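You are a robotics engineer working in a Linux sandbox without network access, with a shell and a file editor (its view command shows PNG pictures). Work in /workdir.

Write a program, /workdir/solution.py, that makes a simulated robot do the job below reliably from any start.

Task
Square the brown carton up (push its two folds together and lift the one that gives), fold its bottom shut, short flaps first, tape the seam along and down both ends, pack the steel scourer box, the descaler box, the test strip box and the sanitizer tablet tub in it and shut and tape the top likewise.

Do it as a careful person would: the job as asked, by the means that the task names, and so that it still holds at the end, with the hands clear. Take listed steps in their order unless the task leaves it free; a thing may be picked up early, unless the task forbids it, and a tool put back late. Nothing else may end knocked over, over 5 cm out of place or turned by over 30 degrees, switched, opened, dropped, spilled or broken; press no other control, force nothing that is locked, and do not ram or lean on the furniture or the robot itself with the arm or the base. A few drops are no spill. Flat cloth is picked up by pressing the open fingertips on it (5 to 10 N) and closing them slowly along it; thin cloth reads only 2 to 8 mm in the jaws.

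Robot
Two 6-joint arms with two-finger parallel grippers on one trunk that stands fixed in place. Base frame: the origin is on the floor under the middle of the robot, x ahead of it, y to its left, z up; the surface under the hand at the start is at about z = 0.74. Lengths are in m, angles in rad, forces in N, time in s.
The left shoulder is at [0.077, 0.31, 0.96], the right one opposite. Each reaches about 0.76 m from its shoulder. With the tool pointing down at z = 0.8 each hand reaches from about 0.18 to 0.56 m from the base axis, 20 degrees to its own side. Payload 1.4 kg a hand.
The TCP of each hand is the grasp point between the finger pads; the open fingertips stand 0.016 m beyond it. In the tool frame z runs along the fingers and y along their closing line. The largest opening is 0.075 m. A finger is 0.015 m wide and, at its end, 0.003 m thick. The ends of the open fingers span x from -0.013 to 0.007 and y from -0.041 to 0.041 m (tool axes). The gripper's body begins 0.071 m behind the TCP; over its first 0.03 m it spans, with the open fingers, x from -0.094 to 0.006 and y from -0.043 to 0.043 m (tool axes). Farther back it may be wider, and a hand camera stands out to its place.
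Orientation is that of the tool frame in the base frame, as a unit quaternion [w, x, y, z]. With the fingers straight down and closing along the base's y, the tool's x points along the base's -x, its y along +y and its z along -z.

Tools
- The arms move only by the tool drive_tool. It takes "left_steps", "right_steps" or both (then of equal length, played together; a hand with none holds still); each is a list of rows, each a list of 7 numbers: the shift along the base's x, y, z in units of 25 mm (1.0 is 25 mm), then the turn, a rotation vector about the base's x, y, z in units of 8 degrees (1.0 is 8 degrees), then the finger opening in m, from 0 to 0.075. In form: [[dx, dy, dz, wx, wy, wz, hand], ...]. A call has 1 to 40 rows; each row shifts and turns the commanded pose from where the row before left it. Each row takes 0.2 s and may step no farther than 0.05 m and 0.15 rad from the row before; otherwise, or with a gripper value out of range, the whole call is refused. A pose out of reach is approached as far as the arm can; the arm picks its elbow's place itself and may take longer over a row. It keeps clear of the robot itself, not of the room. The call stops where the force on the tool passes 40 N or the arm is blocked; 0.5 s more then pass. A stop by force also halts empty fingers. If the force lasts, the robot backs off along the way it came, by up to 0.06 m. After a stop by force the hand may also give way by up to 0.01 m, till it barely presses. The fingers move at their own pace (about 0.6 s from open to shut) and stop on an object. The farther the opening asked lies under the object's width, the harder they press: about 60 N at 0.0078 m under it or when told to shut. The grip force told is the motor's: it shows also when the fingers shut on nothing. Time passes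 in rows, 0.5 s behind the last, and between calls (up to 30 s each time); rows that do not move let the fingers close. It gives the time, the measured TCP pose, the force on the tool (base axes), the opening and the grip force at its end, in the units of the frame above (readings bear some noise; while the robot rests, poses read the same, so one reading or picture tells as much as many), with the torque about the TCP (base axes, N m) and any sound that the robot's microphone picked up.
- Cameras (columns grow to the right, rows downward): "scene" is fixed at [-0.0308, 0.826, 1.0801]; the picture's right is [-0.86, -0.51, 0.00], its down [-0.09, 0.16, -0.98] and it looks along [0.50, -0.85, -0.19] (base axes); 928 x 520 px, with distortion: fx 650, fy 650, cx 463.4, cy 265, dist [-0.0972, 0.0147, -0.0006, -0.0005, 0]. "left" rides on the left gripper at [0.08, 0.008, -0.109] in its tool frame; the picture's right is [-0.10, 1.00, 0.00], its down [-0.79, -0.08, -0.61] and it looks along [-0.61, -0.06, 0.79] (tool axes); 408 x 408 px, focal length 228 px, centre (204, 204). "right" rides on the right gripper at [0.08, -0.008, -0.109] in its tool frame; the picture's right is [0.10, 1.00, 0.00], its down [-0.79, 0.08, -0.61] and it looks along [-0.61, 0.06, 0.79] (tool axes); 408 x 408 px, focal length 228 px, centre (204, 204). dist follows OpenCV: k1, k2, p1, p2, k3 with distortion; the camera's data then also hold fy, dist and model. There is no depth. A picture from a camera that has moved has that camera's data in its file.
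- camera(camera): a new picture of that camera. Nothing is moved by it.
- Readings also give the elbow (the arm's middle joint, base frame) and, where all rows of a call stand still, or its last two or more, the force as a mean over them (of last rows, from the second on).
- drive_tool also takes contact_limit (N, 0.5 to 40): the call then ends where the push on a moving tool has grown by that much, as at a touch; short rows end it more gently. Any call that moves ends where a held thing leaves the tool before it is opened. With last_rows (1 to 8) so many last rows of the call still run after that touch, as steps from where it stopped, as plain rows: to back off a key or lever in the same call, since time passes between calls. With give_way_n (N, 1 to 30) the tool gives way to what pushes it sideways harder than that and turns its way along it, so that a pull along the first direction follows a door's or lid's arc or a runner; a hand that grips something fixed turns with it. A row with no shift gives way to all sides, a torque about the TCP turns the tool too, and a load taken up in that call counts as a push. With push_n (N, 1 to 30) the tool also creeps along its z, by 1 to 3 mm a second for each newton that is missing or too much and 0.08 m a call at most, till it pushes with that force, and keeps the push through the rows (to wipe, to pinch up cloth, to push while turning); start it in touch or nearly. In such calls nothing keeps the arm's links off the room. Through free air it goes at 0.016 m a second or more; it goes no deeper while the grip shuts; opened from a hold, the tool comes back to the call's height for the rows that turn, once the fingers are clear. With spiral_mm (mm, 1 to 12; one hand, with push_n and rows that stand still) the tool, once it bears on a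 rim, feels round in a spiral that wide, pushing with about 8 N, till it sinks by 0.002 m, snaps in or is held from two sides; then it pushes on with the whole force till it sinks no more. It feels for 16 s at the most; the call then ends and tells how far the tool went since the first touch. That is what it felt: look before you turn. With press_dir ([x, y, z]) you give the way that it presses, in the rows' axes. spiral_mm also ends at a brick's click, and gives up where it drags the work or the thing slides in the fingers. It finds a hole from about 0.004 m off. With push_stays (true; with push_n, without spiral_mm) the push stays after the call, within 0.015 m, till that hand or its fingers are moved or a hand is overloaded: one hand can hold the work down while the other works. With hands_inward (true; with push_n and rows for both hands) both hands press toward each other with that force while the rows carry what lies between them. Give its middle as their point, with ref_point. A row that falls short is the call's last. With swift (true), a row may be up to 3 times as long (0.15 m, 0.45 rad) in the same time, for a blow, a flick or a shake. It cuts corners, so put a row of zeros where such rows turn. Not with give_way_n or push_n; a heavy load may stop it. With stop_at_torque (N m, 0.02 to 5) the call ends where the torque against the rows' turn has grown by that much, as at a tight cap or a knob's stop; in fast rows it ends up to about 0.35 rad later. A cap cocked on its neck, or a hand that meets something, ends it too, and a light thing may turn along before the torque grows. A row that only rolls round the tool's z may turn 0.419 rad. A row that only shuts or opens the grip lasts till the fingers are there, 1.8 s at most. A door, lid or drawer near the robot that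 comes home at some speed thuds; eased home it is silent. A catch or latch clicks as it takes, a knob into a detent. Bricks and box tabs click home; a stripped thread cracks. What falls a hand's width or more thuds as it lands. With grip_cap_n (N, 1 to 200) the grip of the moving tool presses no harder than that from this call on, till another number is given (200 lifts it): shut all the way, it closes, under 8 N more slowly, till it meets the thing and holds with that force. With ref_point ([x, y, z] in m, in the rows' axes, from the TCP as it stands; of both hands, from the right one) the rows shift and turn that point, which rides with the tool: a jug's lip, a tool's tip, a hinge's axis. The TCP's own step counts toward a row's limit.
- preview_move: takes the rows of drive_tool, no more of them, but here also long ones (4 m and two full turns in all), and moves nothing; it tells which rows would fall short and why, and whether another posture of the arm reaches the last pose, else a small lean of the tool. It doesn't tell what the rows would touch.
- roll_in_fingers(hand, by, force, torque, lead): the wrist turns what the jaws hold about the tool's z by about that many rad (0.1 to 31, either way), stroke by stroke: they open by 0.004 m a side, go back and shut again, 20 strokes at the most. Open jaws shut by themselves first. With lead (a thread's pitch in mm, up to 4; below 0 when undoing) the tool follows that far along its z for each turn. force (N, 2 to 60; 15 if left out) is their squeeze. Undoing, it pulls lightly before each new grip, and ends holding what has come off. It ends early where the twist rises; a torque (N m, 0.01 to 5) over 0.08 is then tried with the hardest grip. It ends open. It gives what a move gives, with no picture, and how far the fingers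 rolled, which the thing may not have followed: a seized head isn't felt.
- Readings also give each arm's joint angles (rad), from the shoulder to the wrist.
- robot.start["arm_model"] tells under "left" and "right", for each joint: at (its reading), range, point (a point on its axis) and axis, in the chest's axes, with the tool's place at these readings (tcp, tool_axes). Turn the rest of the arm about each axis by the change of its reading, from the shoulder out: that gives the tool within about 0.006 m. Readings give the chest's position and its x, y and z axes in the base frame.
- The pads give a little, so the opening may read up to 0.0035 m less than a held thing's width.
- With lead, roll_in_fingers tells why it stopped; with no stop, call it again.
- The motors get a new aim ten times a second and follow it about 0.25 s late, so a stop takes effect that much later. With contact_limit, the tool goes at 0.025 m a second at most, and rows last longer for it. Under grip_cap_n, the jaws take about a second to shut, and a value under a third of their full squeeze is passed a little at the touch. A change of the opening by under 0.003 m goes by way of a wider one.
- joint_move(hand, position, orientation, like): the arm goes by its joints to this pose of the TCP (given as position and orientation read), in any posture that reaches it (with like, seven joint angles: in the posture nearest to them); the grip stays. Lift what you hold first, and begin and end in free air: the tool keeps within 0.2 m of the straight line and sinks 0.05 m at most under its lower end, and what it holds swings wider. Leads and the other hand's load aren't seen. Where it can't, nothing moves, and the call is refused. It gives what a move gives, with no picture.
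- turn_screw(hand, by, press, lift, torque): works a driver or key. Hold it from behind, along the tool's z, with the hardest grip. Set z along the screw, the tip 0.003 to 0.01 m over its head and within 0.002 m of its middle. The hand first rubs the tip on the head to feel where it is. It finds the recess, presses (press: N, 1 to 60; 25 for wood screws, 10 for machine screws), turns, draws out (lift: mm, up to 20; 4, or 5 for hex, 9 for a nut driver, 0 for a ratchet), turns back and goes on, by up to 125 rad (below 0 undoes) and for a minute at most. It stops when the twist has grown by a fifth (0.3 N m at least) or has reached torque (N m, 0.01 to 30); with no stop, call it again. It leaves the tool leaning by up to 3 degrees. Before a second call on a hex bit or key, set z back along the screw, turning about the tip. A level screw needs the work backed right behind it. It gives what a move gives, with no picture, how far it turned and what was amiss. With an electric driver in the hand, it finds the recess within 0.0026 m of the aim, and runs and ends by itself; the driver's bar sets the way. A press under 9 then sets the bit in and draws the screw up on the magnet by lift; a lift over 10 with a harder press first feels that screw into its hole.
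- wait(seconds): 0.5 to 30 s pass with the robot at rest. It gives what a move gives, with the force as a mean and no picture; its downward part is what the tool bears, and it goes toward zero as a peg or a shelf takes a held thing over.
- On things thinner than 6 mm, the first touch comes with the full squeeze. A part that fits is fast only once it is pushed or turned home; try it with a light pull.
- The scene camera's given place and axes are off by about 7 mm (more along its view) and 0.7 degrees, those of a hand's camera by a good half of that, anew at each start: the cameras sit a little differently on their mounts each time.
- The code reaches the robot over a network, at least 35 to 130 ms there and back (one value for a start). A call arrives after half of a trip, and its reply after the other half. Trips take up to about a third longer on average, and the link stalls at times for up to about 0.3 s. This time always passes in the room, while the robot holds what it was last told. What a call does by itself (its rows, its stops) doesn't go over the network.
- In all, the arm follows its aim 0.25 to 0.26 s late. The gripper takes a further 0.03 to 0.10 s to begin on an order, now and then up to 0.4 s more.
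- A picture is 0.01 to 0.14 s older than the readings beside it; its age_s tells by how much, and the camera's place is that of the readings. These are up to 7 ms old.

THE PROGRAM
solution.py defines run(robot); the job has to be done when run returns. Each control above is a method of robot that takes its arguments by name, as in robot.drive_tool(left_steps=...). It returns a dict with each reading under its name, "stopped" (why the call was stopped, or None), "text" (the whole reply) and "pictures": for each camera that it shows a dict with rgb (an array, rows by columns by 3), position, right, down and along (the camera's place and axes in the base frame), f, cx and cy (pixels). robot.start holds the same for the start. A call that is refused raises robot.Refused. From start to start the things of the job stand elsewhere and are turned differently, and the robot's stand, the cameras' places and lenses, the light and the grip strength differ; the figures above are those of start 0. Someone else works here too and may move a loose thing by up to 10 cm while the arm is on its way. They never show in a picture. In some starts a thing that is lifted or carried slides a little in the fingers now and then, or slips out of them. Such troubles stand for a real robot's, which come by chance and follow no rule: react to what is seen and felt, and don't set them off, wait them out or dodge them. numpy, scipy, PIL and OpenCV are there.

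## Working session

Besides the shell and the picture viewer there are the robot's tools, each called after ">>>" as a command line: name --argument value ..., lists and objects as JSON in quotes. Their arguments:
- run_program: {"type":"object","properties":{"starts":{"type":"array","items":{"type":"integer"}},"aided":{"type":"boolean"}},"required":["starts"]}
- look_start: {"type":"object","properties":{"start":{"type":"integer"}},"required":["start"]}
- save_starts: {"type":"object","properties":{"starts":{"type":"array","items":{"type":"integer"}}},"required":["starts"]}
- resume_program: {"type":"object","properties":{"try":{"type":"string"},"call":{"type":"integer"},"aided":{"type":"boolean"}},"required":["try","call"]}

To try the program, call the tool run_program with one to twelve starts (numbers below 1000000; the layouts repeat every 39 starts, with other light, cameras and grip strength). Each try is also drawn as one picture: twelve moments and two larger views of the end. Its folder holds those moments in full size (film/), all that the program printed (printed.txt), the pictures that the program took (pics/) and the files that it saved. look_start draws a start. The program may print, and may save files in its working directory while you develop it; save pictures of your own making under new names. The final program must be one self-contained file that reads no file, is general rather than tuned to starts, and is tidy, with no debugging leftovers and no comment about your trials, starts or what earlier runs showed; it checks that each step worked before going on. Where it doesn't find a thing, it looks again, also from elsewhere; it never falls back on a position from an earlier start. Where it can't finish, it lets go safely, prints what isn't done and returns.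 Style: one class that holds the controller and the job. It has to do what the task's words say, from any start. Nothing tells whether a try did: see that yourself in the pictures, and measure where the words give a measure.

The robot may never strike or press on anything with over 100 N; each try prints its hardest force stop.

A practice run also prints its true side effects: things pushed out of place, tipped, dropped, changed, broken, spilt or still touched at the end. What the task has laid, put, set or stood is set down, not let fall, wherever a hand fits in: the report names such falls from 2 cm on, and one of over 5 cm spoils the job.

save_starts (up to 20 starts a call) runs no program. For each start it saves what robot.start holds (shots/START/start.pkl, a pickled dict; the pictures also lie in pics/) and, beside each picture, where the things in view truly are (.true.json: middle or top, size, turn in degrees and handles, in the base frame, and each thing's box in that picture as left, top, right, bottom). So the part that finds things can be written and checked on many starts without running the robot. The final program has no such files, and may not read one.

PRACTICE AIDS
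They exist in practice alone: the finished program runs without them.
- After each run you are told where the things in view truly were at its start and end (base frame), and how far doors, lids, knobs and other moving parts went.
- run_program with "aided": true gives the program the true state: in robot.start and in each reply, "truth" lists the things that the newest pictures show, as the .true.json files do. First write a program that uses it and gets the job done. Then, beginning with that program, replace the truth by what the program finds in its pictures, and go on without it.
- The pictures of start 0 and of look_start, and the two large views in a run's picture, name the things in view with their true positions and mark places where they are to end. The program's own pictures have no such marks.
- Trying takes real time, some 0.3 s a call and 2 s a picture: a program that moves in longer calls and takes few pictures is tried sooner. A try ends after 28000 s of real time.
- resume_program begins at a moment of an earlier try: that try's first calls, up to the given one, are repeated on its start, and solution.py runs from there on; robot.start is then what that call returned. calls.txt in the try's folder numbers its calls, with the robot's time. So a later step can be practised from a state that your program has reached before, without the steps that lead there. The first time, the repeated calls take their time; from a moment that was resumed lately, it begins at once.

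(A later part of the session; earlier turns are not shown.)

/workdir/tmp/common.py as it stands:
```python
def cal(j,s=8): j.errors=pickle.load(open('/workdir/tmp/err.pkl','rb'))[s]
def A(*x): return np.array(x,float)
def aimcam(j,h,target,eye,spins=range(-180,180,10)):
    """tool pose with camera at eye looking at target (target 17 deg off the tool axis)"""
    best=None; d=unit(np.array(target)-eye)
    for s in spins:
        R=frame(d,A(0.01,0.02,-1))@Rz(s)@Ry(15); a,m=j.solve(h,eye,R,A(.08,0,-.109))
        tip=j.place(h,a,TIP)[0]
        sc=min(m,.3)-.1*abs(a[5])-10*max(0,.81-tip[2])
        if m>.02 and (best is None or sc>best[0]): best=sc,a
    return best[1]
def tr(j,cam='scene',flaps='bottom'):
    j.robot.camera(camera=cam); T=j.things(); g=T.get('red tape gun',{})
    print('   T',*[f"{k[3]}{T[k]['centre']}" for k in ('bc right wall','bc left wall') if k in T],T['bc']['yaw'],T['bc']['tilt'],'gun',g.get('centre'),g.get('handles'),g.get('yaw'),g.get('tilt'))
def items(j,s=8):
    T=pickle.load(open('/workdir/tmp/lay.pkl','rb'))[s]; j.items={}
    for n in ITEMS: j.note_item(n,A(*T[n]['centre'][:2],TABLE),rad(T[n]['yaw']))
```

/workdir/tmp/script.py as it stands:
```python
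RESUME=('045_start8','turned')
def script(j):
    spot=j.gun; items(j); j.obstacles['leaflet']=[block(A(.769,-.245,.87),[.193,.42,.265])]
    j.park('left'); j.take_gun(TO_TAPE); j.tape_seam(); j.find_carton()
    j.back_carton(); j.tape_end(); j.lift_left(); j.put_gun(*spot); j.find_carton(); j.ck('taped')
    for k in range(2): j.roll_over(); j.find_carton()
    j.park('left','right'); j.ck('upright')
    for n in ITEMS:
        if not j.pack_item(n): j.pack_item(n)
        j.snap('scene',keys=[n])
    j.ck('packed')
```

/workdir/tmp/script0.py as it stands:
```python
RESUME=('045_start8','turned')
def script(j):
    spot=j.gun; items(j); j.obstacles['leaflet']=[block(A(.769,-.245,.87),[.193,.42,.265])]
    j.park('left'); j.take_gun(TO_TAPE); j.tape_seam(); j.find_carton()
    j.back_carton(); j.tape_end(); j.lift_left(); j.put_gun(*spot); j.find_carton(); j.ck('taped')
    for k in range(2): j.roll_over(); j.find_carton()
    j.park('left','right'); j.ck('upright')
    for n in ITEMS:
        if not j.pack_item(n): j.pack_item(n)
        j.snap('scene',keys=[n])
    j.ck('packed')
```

View /workdir/tmp/a.png

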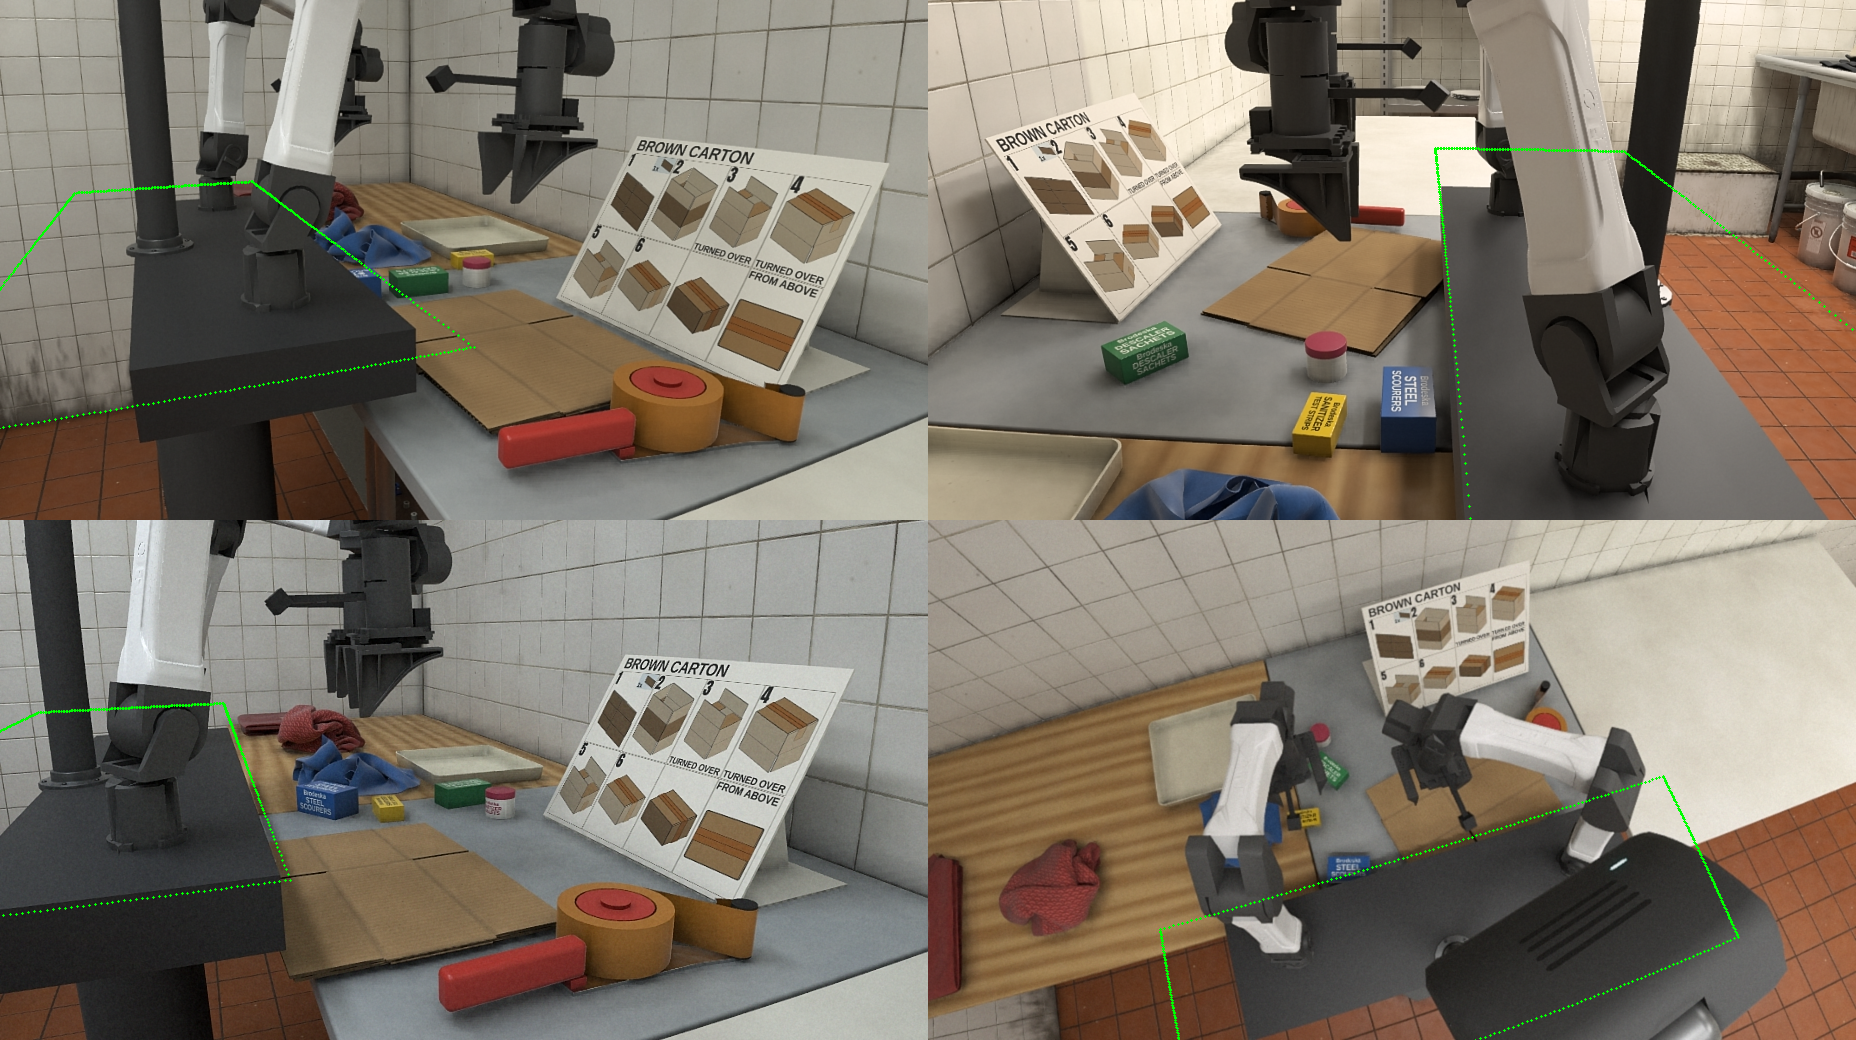

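```bash
cd /workdir; wc -l src/*.py tmp/common.py tmp/script.py; cat b.sh r.sh
```

```text
  316 src/a_head.py
  146 src/b_ctl.py
   67 src/b_plan.py
   77 src/c_see.py
  195 src/d_fold.py
  112 src/e_tape.py
   80 src/f_pack.py
   71 src/z_dev.py
   17 tmp/common.py
   11 tmp/script.py
 1092 total
#!/bin/bash
# ./b.sh <<E (RESUME=..., def script(j)) E  -> solution.py, then dry run
cat > tmp/script.py; cat src/[a-y]_*.py src/z_dev.py tmp/common.py tmp/script.py > solution.py; python3 dry.py $1
#!/bin/bash
# rebuild with the last script
cp tmp/script.py tmp/script0.py; ./b.sh $1 < tmp/script0.py
```

```bash
cd /workdir; cat src/a_head.py
```

```text
import itertools

import cv2
import numpy as np
from scipy.ndimage import map_coordinates
from scipy.optimize import least_squares
from scipy.spatial.distance import cdist
from scipy.spatial.transform import Rotation

SIDE = {'left': 1, 'right': -1}
TABLE = 0.74
UP = np.array([0, 0, 1.0])
DOWN = np.diag([-1.0, 1, -1])
CORNERS = np.array(list(itertools.product((0, 1.0), repeat=3)))

# Arm: link frames, joint limits, joint stiffness (N m / rad) and the lag that friction causes (rad).
FLANGE = np.array([[0, 0, 1], [0, 1, 0], [-1, 0, 0.0]])
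WRIST_TO_TCP = np.array([0.044, 0, 0.1663])
LOW = np.array([-2.5, -1.536, 0.035, -1.536, -1.536, -2.059])
HIGH = np.array([2.5, 2.059, 3.054, 1.536, 1.536, 2.059])
LEVER = np.array([0.45, 0.45, 0.35, 0.25, 0.18, 0.06])
STIFFNESS = np.array([80, 80, 80, 10, 10, 10.0])
LAG = np.radians([0.22, 0.1, 0.62, 0.8, 0.8, 0.72])
OPEN = 0.075
TIP = np.array([0.005, 0, 0.016])
OUTER_TIP = TIP - [0, OPEN / 2, 0]

# Balls (x, y, z, radius) that cover one finger, from its pad outward, and the rest of the hand.
FINGER_BALLS = np.array([(-3, 2, 11, 5), (-3, 3, 0, 7), (-5, 6, -18, 11), (-25, 5, -18, 9), (-7, 8, -38, 14), (-30, 8, -38, 14), (-50, 6, -40, 10),
                         (-8, 11, -60, 15), (-35, 11, -60, 15), (-62, 10, -58, 13), (-85, 10, -60, 11)]) / 1000
HAND_BALLS = np.array([*itertools.product((-77, -44, -11), (-27, 0, 27), [-85], [19]), (-44, 0, -115, 33), (-44, 0, -145, 33),
                       (-44, 0, -180, 34), (15, 0, -125, 10), (40, 0, -125, 10), (62, 0, -125, 10), (87, 0, -120, 21)]) / 1000

# Outlines of the open fingertips in the right hand's picture (px), and the points that they start from.
TIP_OUTLINES = (np.array([(-21, 25), (-3, 0), (0, 0), (2, 2), (3, 12), (1, 27)], float),
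                np.array([(-7, 27), (-7, 11), (-3.5, 1.5), (-1, 0), (2, 0.5), (16, 25)], float))
TIP_POINTS = np.array([[0.0068, -0.0385, 0.0145], [0.0066, 0.0397, 0.0145]])
HAND_OUTLINE = np.array([(142, 165), (110, 195), (45, 243), (2, 300), (60, 408), (340, 408), (385, 298), (272, 176),
                         (252, 180), (252, 300), (205, 300), (195, 272), (143, 268), (151, 185)], float)

# Carton: inner length and width, height of the long walls, flap length, board thickness.
LENGTH, WIDTH, HEIGHT, FLAP, BOARD = 0.24, 0.17, 0.112, 0.086, 0.0035
END, FLANK = LENGTH / 2 + BOARD, WIDTH / 2 + BOARD

WORK_SPOT = np.array([0.39, -0.2, -1.3])

# Things to pack, by their size.
ITEMS = {'steel scourer box': (0.095, 0.055, 0.045), 'descaler box': (0.09, 0.05, 0.036), 'test strip box': (0.075, 0.04, 0.026),
         'sanitizer tablet tub': (0.05, 0.05, 0.045)}
BERTHS = dict(zip(ITEMS, ((0.052, 0.029), (-0.052, 0.031), (0.052, -0.037), (-0.048, -0.034))))

# Tape gun, in its own axes: x from the handle to the nose, z up as it lies.
GUN_HEIGHT, GUN_WEIGHT, GUN_MIDDLE, HANDLE_WIDTH = 0.029, 4.5, np.array([0.02, 0, 0]), 0.022
ROLL, ROLLER, ROLLER_RADIUS = np.array([0.028, 0.0075, 0]), np.array([0.1405, -0.05, 0]), 0.013
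GUN_BALLS = np.array([(-138, -17, 0, 18), (-105, -17, 0, 18), (-70, -17, 0, 18), (-35, -17, 0, 18), (105, -35, 0, 28),
                      *[(28 + 32 * np.cos(a), 7.5 + 32 * np.sin(a), 0, 29) for a in np.arange(6) * np.pi / 3],
                      (140, -50, 15, 14), (140, -50, -15, 14), (127, -25, 15, 14), (127, -25, -15, 14)]) / 1000


def turn(vector):
    return Rotation.from_rotvec(np.asarray(vector, float)).as_matrix()


def turn_vector(matrix):
    return Rotation.from_matrix(matrix).as_rotvec()


def rx(a):
    c, s = np.cos(a), np.sin(a)
    return np.array([[1, 0, 0], [0, c, -s], [0, s, c]])


def ry(a):
    c, s = np.cos(a), np.sin(a)
    return np.array([[c, 0, s], [0, 1, 0], [-s, 0, c]])


def rz(a):
    c, s = np.cos(a), np.sin(a)
    return np.array([[c, -s, 0], [s, c, 0], [0, 0, 1]])


def rad(degrees):
    return np.radians(degrees)


def unit(v):
    return np.asarray(v, float) / np.linalg.norm(v)


def heading(a):
    return np.array([np.cos(a), np.sin(a), 0])


def frame(z, x):
    """The orientation with this z axis whose x axis is nearest to the given one."""
    z = unit(z)
    x = unit(x - z * (z @ x))
    return np.c_[x, np.cross(z, x), z]


def arm_base(hand):
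    return np.array([0.06, 0.3 * SIDE[hand], 0.96])


def forward(hand, a):
    """TCP position, tool orientation and the shoulder, elbow and two wrist points."""
    R = rz(a[0])
    shoulder = arm_base(hand) + 0.02 * R[:, 0]
    R = R @ ry(a[1])
    elbow = shoulder + 0.264 * R[:, 2]
    R = R @ ry(a[2] - np.pi / 2)
    pitch = elbow + R @ [0.245, 0, 0.06]
    R = R @ ry(a[3])
    wrist = pitch + 0.074 * R[:, 0]
    R = R @ rz(a[4]) @ rx(a[5]) @ FLANGE
    return wrist + R @ WRIST_TO_TCP, R, (shoulder, elbow, pitch, wrist)


def inverse(hand, p, R):
    """Joint angles for a TCP pose. If it is too far away, the elbow bends backward."""
    wrist = p - R @ WRIST_TO_TCP - arm_base(hand)
    yaw = np.arctan2(wrist[1], wrist[0])
    M = rz(-yaw) @ R @ FLANGE.T
    pitch = np.arctan2(-M[2, 0], M[0, 0])
    pitch += 2 * np.pi * (pitch < -np.pi / 2)
    r = np.hypot(*wrist[:2]) - 0.02 - 0.074 * np.cos(pitch)
    z = wrist[2] + 0.074 * np.sin(pitch)
    upper, fore = 0.264, np.hypot(0.245, 0.06)
    c = (r * r + z * z - upper ** 2 - fore ** 2) / (2 * upper * fore)
    bend = np.arccos(np.clip(c, -1, 1)) - 3 * max(c - 1, 0)
    shoulder = np.arctan2(r, z) - np.arctan2(fore * np.sin(bend), upper + fore * np.cos(bend))
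    elbow = bend + np.arctan2(0.06, 0.245)
    return np.array([yaw, shoulder, elbow, pitch - shoulder - elbow + np.pi / 2,
                     np.arcsin(np.clip(M[1, 0], -1, 1)), np.arctan2(-M[1, 2], M[1, 1])])


def jacobian(hand, a, at):
    """Velocity and turn rate of the tool point `at` for each joint."""
    p, R, (shoulder, elbow, pitch, wrist) = forward(hand, a)
    side = rz(a[0])[:, 1]
    swing = rz(a[0]) @ ry(a[1] + a[2] + a[3] - np.pi / 2)[:, 2]
    axes = np.array([UP, side, side, side, swing, R[:, 2]])
    pivots = np.array([arm_base(hand), shoulder, elbow, pitch, wrist, wrist])
    return np.c_[np.cross(axes, p + R @ at - pivots), axes].T


def friction(a):
    """How far each joint lags behind its command. The shoulder's friction grows with its load."""
    reach = 0.264 * np.sin(a[1]) + 0.252 * np.sin(a[1] + a[2] - 0.24)
    return LAG + [0, rad(2.6) * abs(reach), 0, 0, 0, 0]


def arm_balls(hand, a, opening, held):
    """Balls that cover an arm, as rows of centre, radius and the gap that each should keep from things."""
    p, R, (shoulder, elbow, pitch, wrist) = forward(hand, a)
    finger = FINGER_BALLS + [0, opening / 2, 0, 0]
    tool = np.r_[finger, finger * [1, -1, 1, 1], HAND_BALLS]
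    fore, swing = (rz(a[0]) @ ry(angle - np.pi / 2)[:, 2] for angle in (a[1] + a[2], a[1] + a[2] + a[3]))
    links = np.r_[np.linspace(shoulder, elbow, 5)[2:], np.linspace(elbow + 0.06 * fore, pitch, 6), [wrist + 0.04 * swing]]
    return np.r_[np.c_[p + tool[:, :3] @ R.T, tool[:, 3], np.clip(-0.25 * tool[:, 2] - 0.002, -0.005, 0.015)],
                 np.c_[p + held[:, :3] @ R.T, held[:, 3], np.full(len(held), -0.012)],
                 np.c_[links, np.full((len(links), 2), (0.04, 0.02))]]


def gaps(balls, slabs):
    """The distance of each ball from the nearest block."""
    edges = slabs[:, [4, 2, 1]] - slabs[:, :1]
    size = np.linalg.norm(edges, axis=2)
    beyond = np.abs(np.einsum('bsk,sek->bse', balls[:, None, :3] - slabs.mean(1), edges / size[..., None])) - size / 2
    return (np.linalg.norm(np.maximum(beyond, 0), axis=2) + np.minimum(beyond.max(2), 0)).min(1) - balls[:, 3]


def block(centre, size, axes=np.eye(3)):
    edges = (axes * size).T
    return slab(centre - edges.sum(0) / 2, *edges)


def slab(corner, a, b, c):
    """The eight corners of the block that three edges span."""
    return corner + CORNERS @ np.array([a, b, c])


def carton_slabs(corner, bottom, top):
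    """Walls and flaps about the carton's middle: x along the long walls, z from bottom to top.

    `corner` is the angle between the walls, `bottom` and `top` how far the four flaps are folded in.
    """
    long, short = np.array([LENGTH, 0, 0]), WIDTH * heading(-corner)
    start, slabs = -(long + short) / 2, []
    for k, side in enumerate((long, short, -long, -short)):
        along = unit(side)
        out = np.cross(UP, along)
        half = HEIGHT / 2 - k % 2 * 0.004
        slabs.append(slab(start - half * UP, side, 2 * half * UP, BOARD * out))
        for end, fold in ((-UP, bottom[k]), (UP, top[k])):
            way, face = np.cos(fold) * end - np.sin(fold) * out, np.cos(fold) * out + np.sin(fold) * end
            hinge = start + half * end + BOARD / 2 * out + 0.003 * along
            slabs.append(slab(hinge - BOARD / 2 * face, side - 0.006 * along, FLAP * way, BOARD * face))
        start = start + side
    return np.array(slabs)


def carton_model(x, y, yaw, roll, corner, bottom, top):
    """The carton on the table. `yaw` points along the long walls to the right, `roll` turns it about that line."""
    slabs = carton_slabs(corner, bottom, top) @ (rz(yaw) @ rx(roll)).T
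    return slabs + [x, y, TABLE - slabs[..., 2].min()]


def pairs(long, short):
    """Fold angles of the four flaps of one end, from degrees."""
    return rad([long, short, long, short])


def gun_slabs(p, yaw):
    parts = (((-0.094, -0.017, 0), (0.125, 0.034, 0.022)), (ROLL, (0.11, 0.11, 0.054)), ((0.12, -0.04, 0), (0.07, 0.05, 0.056)))
    return np.array([block(np.array(centre), size) for centre, size in parts]) @ rz(yaw).T + p


def pointing(way, dip, swing=0, roll=0):
    """A tool along this level direction, dipped, swung about the vertical and rolled, all in degrees."""
    way, dip = rz(rad(swing)) @ way, rad(dip)
    return frame(np.cos(dip) * way - np.sin(dip) * UP, -np.sin(dip) * way - np.cos(dip) * UP) @ rz(rad(roll))


def blend(ends, f):
    """Values between the first and the second half of `ends`."""
    first, last = np.reshape(ends, (2, -1))
    return first + f * (last - first)


# How the right hand holds the gun: the point on the handle and the tool's orientation, in the gun's axes.
TO_CARRY = np.array([-0.07, -0.017, -0.005]), ry(rad(-25)) @ DOWN
TO_TAPE = np.array([-0.052, -0.017, -0.005]), ry(rad(-20)) @ DOWN @ rz(np.pi)


def project(view, points, eye=None):
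    position, axes = eye or view['eye']
    q = (points - position) @ axes
    return q[..., :2] / np.maximum(q[..., 2:], 0.01) * view['f'] + [view['cx'], view['cy']]


def sample(image, pixels, **options):
    return map_coordinates(image, np.moveaxis(pixels[..., ::-1], -1, 0), **{'order': 1, 'mode': 'nearest', **options})


def brownness(rgb):
    rgb = rgb.astype(np.float32)
    return (rgb[..., 0] - rgb[..., 2]) / (rgb.mean(2) + 25)


def outline(view, slabs, eye=None, step=5):
    """Points on the silhouette of these blocks, as (block, corner, corner, fraction), and its normals."""
    height, width = view['rgb'].shape[:2]
    covered = np.zeros((2 * height, 2 * width), np.uint8)
    places, normals = [], []
    for k, corners in enumerate(np.clip(project(view, slabs, eye), -3000, 3000)):
        hull = cv2.convexHull(corners.astype(np.float32), returnPoints=False)[:, 0]
        cv2.fillConvexPoly(covered, np.int32(np.round(corners[hull] * 32)), 1, 8, 4)
        for a, b in zip(hull, np.roll(hull, -1)):
            edge = corners[b] - corners[a]
            count = min(80, int(np.linalg.norm(edge) / step))
            places += [(k, a, b, (i + 0.5) / count) for i in range(count)]
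            normals += [unit([edge[1], -edge[0]])] * count if count else []
    places, normals = np.reshape(places, (-1, 4)), np.reshape(normals, (-1, 2))
    pixels = project(view, on_edges(slabs, places), eye)
    keep = ((pixels > 3) & (pixels < [width - 4, height - 4])).all(1)
    for off in (0.8, 2.5):
        keep &= sample(covered, 2 * (pixels + off * normals), order=0) == 0
    return places[keep], normals[keep], pixels[keep]


def on_edges(slabs, places):
    k, a, b = places[:, :3].astype(int).T
    return slabs[k, a] + places[:, 3:] * (slabs[k, b] - slabs[k, a])


def find_edges(score, hidden, pixels, normals, reach):
    """How far along each normal the score drops from high to low, and whether it does."""
    steps = np.arange(-reach - 2, reach + 2.1, 0.5)
    line = pixels[:, None] + normals[:, None] * steps[:, None]
    value, blind = sample(score, line), sample(hidden, line, order=0, mode='constant', cval=1)
    drop, steps = value[:, :-6] - value[:, 6:], steps[3:-3]
    drop[(blind[:, :-6] | blind[:, 6:] > 0) | (value[:, 6:] > 0.22)] = 0
    best = np.argmax(drop * np.exp(-0.5 * (steps / reach / 1.5) ** 2), 1)
    strength = drop[np.arange(len(best)), best]
    weight = np.clip(drop - strength[:, None] / 2, 0, None) * (np.abs(steps - steps[best][:, None]) <= 2.5)
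    return (weight * steps).sum(1) / (weight.sum(1) + 1e-9), (strength > 0.25) & (np.abs(steps[best]) < reach)


def find_fingertips(view):
    """Pixels of the two open fingertips, or None where they do not stand out from what is behind them."""
    mirror = -SIDE[view['hand']]
    grey, found = view['rgb'].max(2).astype(np.float32)[:, ::mirror], []
    for shape, best in zip(TIP_OUTLINES, ((141, 171), (265, 181))):
        along = np.linspace(0, len(shape) - 1, 400)
        line = np.c_[[np.interp(along, range(len(shape)), c) for c in shape.T]].T
        arc = np.r_[0, np.cumsum(np.linalg.norm(np.diff(line, axis=0), axis=1))]
        line = line[np.searchsorted(arc, np.arange(0.5, arc[-1]))]
        normals = np.gradient(line, axis=0) @ [[0, -1], [1, 0]]
        normals /= np.linalg.norm(normals, axis=1, keepdims=True)
        for reach, step in ((22, 1), (1.2, 0.1)):
            tries = np.stack(np.meshgrid(*[np.arange(-reach, reach + 0.01, step)] * 2), -1).reshape(-1, 1, 2) + best
            outer, inner = sample(grey, tries + line + normals), sample(grey, tries + line - normals)
            contrast = ((outer - inner) / (outer + inner + 20)).mean(1)
            best = tries[contrast.argmax(), 0]
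        if contrast.max() < 0.2:
            return None
        found.append(best if mirror > 0 else [len(grey[0]) - 1 - best[0], best[1]])
    return np.array(found)


class Failed(Exception):
    """A step of the job did not work."""
```

```bash
cd /workdir; cat src/b_ctl.py src/b_plan.py
```

```text
class CartonJob:
    """Controller of both arms, perception and the steps of the job."""

    def __init__(self, robot):
        self.robot = robot
        self.reply = robot.start
        self.errors = {h: np.zeros(15) for h in SIDE}
        self.first_joints = {h: self.read_joints(h) for h in SIDE}
        self.opening = {h: OPEN for h in SIDE}
        self.payload = {h: (0.0, np.zeros(3)) for h in SIDE}
        self.held = {h: np.zeros((0, 4)) for h in SIDE}
        self.obstacles = {'table': [block([0.5, 0, TABLE - 0.1], [3, 3, 0.2])], 'platform': [block([-0.04, 0, 0.7], [0.4, 1.1, 0.41])]}
        self.carton, self.gun, self.grasp, self.items = {}, None, None, {}
        self.command, self.aim, self.lag, self.wrench = {}, {}, {}, {}
        for hand in SIDE:
            self.forget_command(hand)

    # ------------------------------------------------------------------ arm control

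    def read_joints(self, hand):
        q, s = self.reply[hand + '_joint angles'], -SIDE[hand]
        return np.array([s * q[0], q[1], q[3], q[4], -s * (q[5] - np.pi / 2), s * q[6]])

    def place(self, hand, joints, at=(0, 0, 0), errors=None):
        """Where the tool point `at` truly is at these motor angles, and the tool's orientation."""
        errors = self.errors[hand] if errors is None else errors
        p, R, _ = forward(hand, joints + errors[:6])
        return p + R @ at + errors[6:9], R

    def pose(self, hand, at=(0, 0, 0)):
        return self.place(hand, self.read_joints(hand), at)

    def aimed(self, hand, at=(0, 0, 0)):
        return self.place(hand, self.aim[hand], at)

    def forget_command(self, hand):
        """After a stop the robot's command is where the hand stands."""
        w, x, y, z = self.reply[hand + '_orientation']
        self.command[hand] = np.array(self.reply[hand + '_position']), Rotation.from_quat([x, y, z, w]).as_matrix()
        self.aim[hand] = self.read_joints(hand)
        self.lag[hand], self.wrench[hand] = np.zeros(6), np.zeros(6)

    def solve(self, hand, p, R, at=(0, 0, 0)):
        """Motor angles that put the tool point `at` at this pose, and their distance from the limits."""
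        a = inverse(hand, np.asarray(p) - R @ at - self.errors[hand][6:9], R) - self.errors[hand][:6]
        return a, min((a - LOW).min(), (HIGH - a).min(), a[2] - 0.35)

    def move(self, step=0.03, rows=1, **paths):
        """Drive one or both hands through waypoints, both in time with each other.

        A waypoint is a dict with any of p (place of the tool point `at`), R, w (opening) and F (force
        to exert there), or with q for motor angles; what is left out stays as it is.
        """
        paths = {h: path if isinstance(path, list) else [path] for h, path in paths.items()}
        now = {h: (self.aim[h], self.opening[h], self.wrench[h]) for h in paths}
        samples = {h: [] for h in paths}
        for k in range(max(map(len, paths.values()))):
            legs = {h: self.leg(h, now[h], path[k] if k < len(path) else {}, step) for h, path in paths.items()}
            count = max(rows, *(n for n, _ in legs.values()))
            for h, (_, along) in legs.items():
                samples[h] += [along((i + 1) / count) for i in range(count)]
                now[h] = samples[h][-1]
        self.play(samples)

    def leg(self, hand, start, to, step):
        """The number of rows that one leg of a path needs, and its state as a function of progress."""
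        a0, opening, wrench0 = start
        at = np.asarray(to.get('at', (0, 0, 0)), float)
        p0, R0 = self.place(hand, a0, at)
        p1, R1 = np.asarray(to.get('p', p0), float), to.get('R', R0)
        spin = turn_vector(R1 @ R0.T)
        wrench1 = wrench0
        if 'F' in to:
            wrench1 = np.r_[to['F'], np.cross(R1 @ at, to['F'])]
        if 'q' in to:
            need = np.abs((to['q'] - a0) * [1.3, 1.3, 1.3, 1, 1, 0.8]).max() / min(0.1, 3 * step)
        else:
            need = max(np.linalg.norm(p1 - p0) / step, np.linalg.norm(spin) / min(0.1, 5 * step))

        def along(f):
            if 'q' in to:
                a = a0 + f * (to['q'] - a0)
            else:
                a, margin = self.solve(hand, p0 + f * (p1 - p0), turn(f * spin) @ R0, at)
                if margin < -0.03:
                    raise Failed(f'the {hand} arm cannot reach {np.round(p1, 3)}')
            return a, float(to.get('w', opening)), wrench0 + f * (wrench1 - wrench0)

        return int(np.ceil(need + np.linalg.norm(wrench1[:3] - wrench0[:3]) / 2.5 - 1e-6)), along

    def play(self, samples):
        """Send the samples as rows. The command leads by what friction, payload and pressing take."""
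        rows = {h: [] for h in samples}
        for step in zip(*samples.values()):
            targets = {}
            for hand, (a, opening, wrench) in zip(samples, step):
                change = a - self.aim[hand]
                wanted = np.sign(change) * friction(a) - self.lag[hand]
                self.lag[hand] += np.clip(wanted, -3 * np.abs(change), 3 * np.abs(change))
                self.aim[hand], self.opening[hand], self.wrench[hand] = a, opening, wrench
                weight, centre = self.payload[hand]
                torque = jacobian(hand, a, np.zeros(3)).T @ wrench + jacobian(hand, a, centre)[2] * weight
                lead = self.lag[hand] + torque / STIFFNESS
                lead /= max(1, np.linalg.norm(forward(hand, a + lead)[0] - forward(hand, a)[0]) / 0.085)
                p, R, _ = forward(hand, np.clip(a + lead, LOW + 0.01, HIGH - 0.01))
                targets[hand] = p - self.command[hand][0], turn_vector(R @ self.command[hand][1].T)
                self.command[hand] = p, R
            parts = int(max(max(np.linalg.norm(d) / 0.049, np.linalg.norm(t) / 0.148) for d, t in targets.values())) + 1
            for hand, (d, t) in targets.items():
                rows[hand] += [[*(d / parts / 0.025).tolist(), *(t / parts / rad(8)).tolist(), self.opening[hand]]] * parts
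        for k in range(0, max(map(len, rows.values())), 40):
            self.reply = self.robot.drive_tool(**{h + '_steps': r[k:k + 40] for h, r in rows.items()})
            if self.reply['stopped']:
                for hand in SIDE:
                    self.forget_command(hand)
                raise Failed(f"a move was stopped ({self.reply['stopped']})")

    def settle(self, *hands, within=0.001, tries=5):
        """Take out what friction leaves of the position error of hands that touch nothing."""
        for _ in range(tries):
            off = [h for h in hands if np.linalg.norm(self.pose(h, TIP)[0] - self.aimed(h, TIP)[0]) > within]
            if not off:
                break
            for hand in off:
                error = self.aim[hand] - self.read_joints(hand)
                way = np.sign(error)
                lag = way * np.maximum(way * (self.lag[hand] + error), 0.75 * friction(self.aim[hand]))
                self.lag[hand] = np.where(np.abs(error) * LEVER > within / 2, np.clip(lag, -0.08, 0.08), self.lag[hand])
            self.move(**{hand: {} for hand in off})

    def follow(self, paths, first=0, last=None, step=0.015):
        self.move(step, **{hand: path[first:last] for hand, path in paths.items()})

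    def push(self, paths, first=0, last=None, within=0.005, most=6):
        """Follow waypoints against a resistance along their `way`, harder or softer where a hand trails or leads."""
        extra = dict.fromkeys(paths, 0.0)
        for ways in list(zip(*paths.values()))[first:last]:
            for _ in range(3):
                self.move(0.012, **{h: dict(to, F=to['F'] + extra[h] * to['way']) for h, to in zip(paths, ways)})
                behind = {h: (to['p'] - self.pose(h, to['at'])[0]) @ to['way'] for h, to in zip(paths, ways)}
                for hand, to in zip(paths, ways):
                    give = to['way'] @ jacobian(hand, self.aim[hand], to['at'])[:3]
                    extra[hand] = np.clip(extra[hand] + 0.7 * behind[hand] / (give / STIFFNESS @ give), -most / 2, most)
                if max(behind.values()) < within:
                    break
        return max(behind.values())

    # ------------------------------------------------------------------ planning

    def slabs(self, *but):
        return np.array([s for name, slabs in self.obstacles.items() if name not in but for s in slabs])

    def balls(self, hand, joints, opening):
        balls = arm_balls(hand, joints + self.errors[hand][:6], opening, self.held[hand])
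        balls[:, :3] += self.errors[hand][6:9]
        return balls

    def shortfalls(self, paths, fixed):
        """By how much these paths lack joint range and clearance: 0 is ample, from 1 on they cannot be run.

        A waypoint's `avoid` holds blocks that stand there at that moment only, `spare` a gap for the fingertips too.
        """
        joints, opening, lacks = dict(self.aim), dict(self.opening), []
        balls = {h: self.balls(h, joints[h], opening[h]) for h in SIDE}
        for k, step in enumerate(zip(*paths.values())):
            for hand, to in zip(paths, step):
                a = to['q'] if 'q' in to else self.solve(hand, to['p'], to['R'], to.get('at', np.zeros(3)))[0]
                opening[hand] = to.get('w', opening[hand])
                own = balls[hand] = self.balls(hand, a, opening[hand])
                lacks.append(np.r_[LOW + 0.16 - a, a + 0.16 - HIGH, 0.55 - a[2]] / 0.15)
                wanted = np.maximum(own[:, 4], to.get('spare', -1))
                lacks.append((wanted - gaps(own, np.r_[fixed, to['avoid']] if 'avoid' in to else fixed)) / np.maximum(wanted, 0.008))
                lacks.append(np.abs(a - joints[hand]) - (1.2 if k and 'apart' not in to else 9))
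                joints[hand] = a
            left, right = balls['left'], balls['right']
            between = (cdist(left[:, :3], right[:, :3]) - right[:, 3]).min(1) - left[:, 3]
            lacks.append(1 - between / 0.025)
        return np.maximum(np.concatenate(lacks), 0)

    def choose(self, plan, usual, spread, but=(), tries=6):
        """The parameters near the usual ones for which `plan` gives paths with ample room, and their worst shortfall."""
        fixed, usual, spread = self.slabs(*but), np.asarray(usual, float), np.asarray(spread, float)
        random, best = np.random.default_rng(0), None
        for k in range(tries):
            fit = least_squares(lambda x: np.r_[self.shortfalls(plan(*(usual + spread * x)), fixed), 0.3 * x],
                                random.uniform(-1.8, 1.8, len(usual)) * (k > 0), bounds=(-2, 2), max_nfev=25, ftol=0.003)
            best = fit if best is None or fit.cost < best.cost else best
            worst = best.fun[:-len(usual)].max()
            if worst < 0.5:
                break
        return usual + spread * best.x, worst

    def planned(self, plan, usual, spread, but=()):
        x, worst = self.choose(plan, usual, spread, but)
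        if worst > 1:
            raise Failed('there is no room for the arms')
        return plan(*x)

    def travel(self, **goals):
        """Bring the hands through free air to these waypoints, round whatever stands between."""
        ends = {h: to['q'] if 'q' in to else self.solve(h, to['p'], to['R'], to.get('at', np.zeros(3)))[0] for h, to in goals.items()}
        widths = {h: to.get('w', self.opening[h]) for h, to in goals.items()}

        def plan(*x):
            paths = {}
            for (hand, end), bends in zip(ends.items(), np.reshape(x, (-1, 2, 6))):
                f = np.linspace(0, 1, 13)[1:, None]
                way = self.aim[hand] + f * (end - self.aim[hand]) + np.sin(np.pi * f * [1, 2]) @ bends
                paths[hand] = [dict(q=q, w=np.interp(t, [0.3, 0.7], [self.opening[hand], widths[hand]]), spare=min(0.025, 0.15 * min(t, 1 - t)))
                               for q, t in zip(way, f[:, 0])]
            return paths

        self.move(step=0.04, **self.planned(plan, np.zeros(12 * len(goals)), np.full(12 * len(goals), 0.4)))
```

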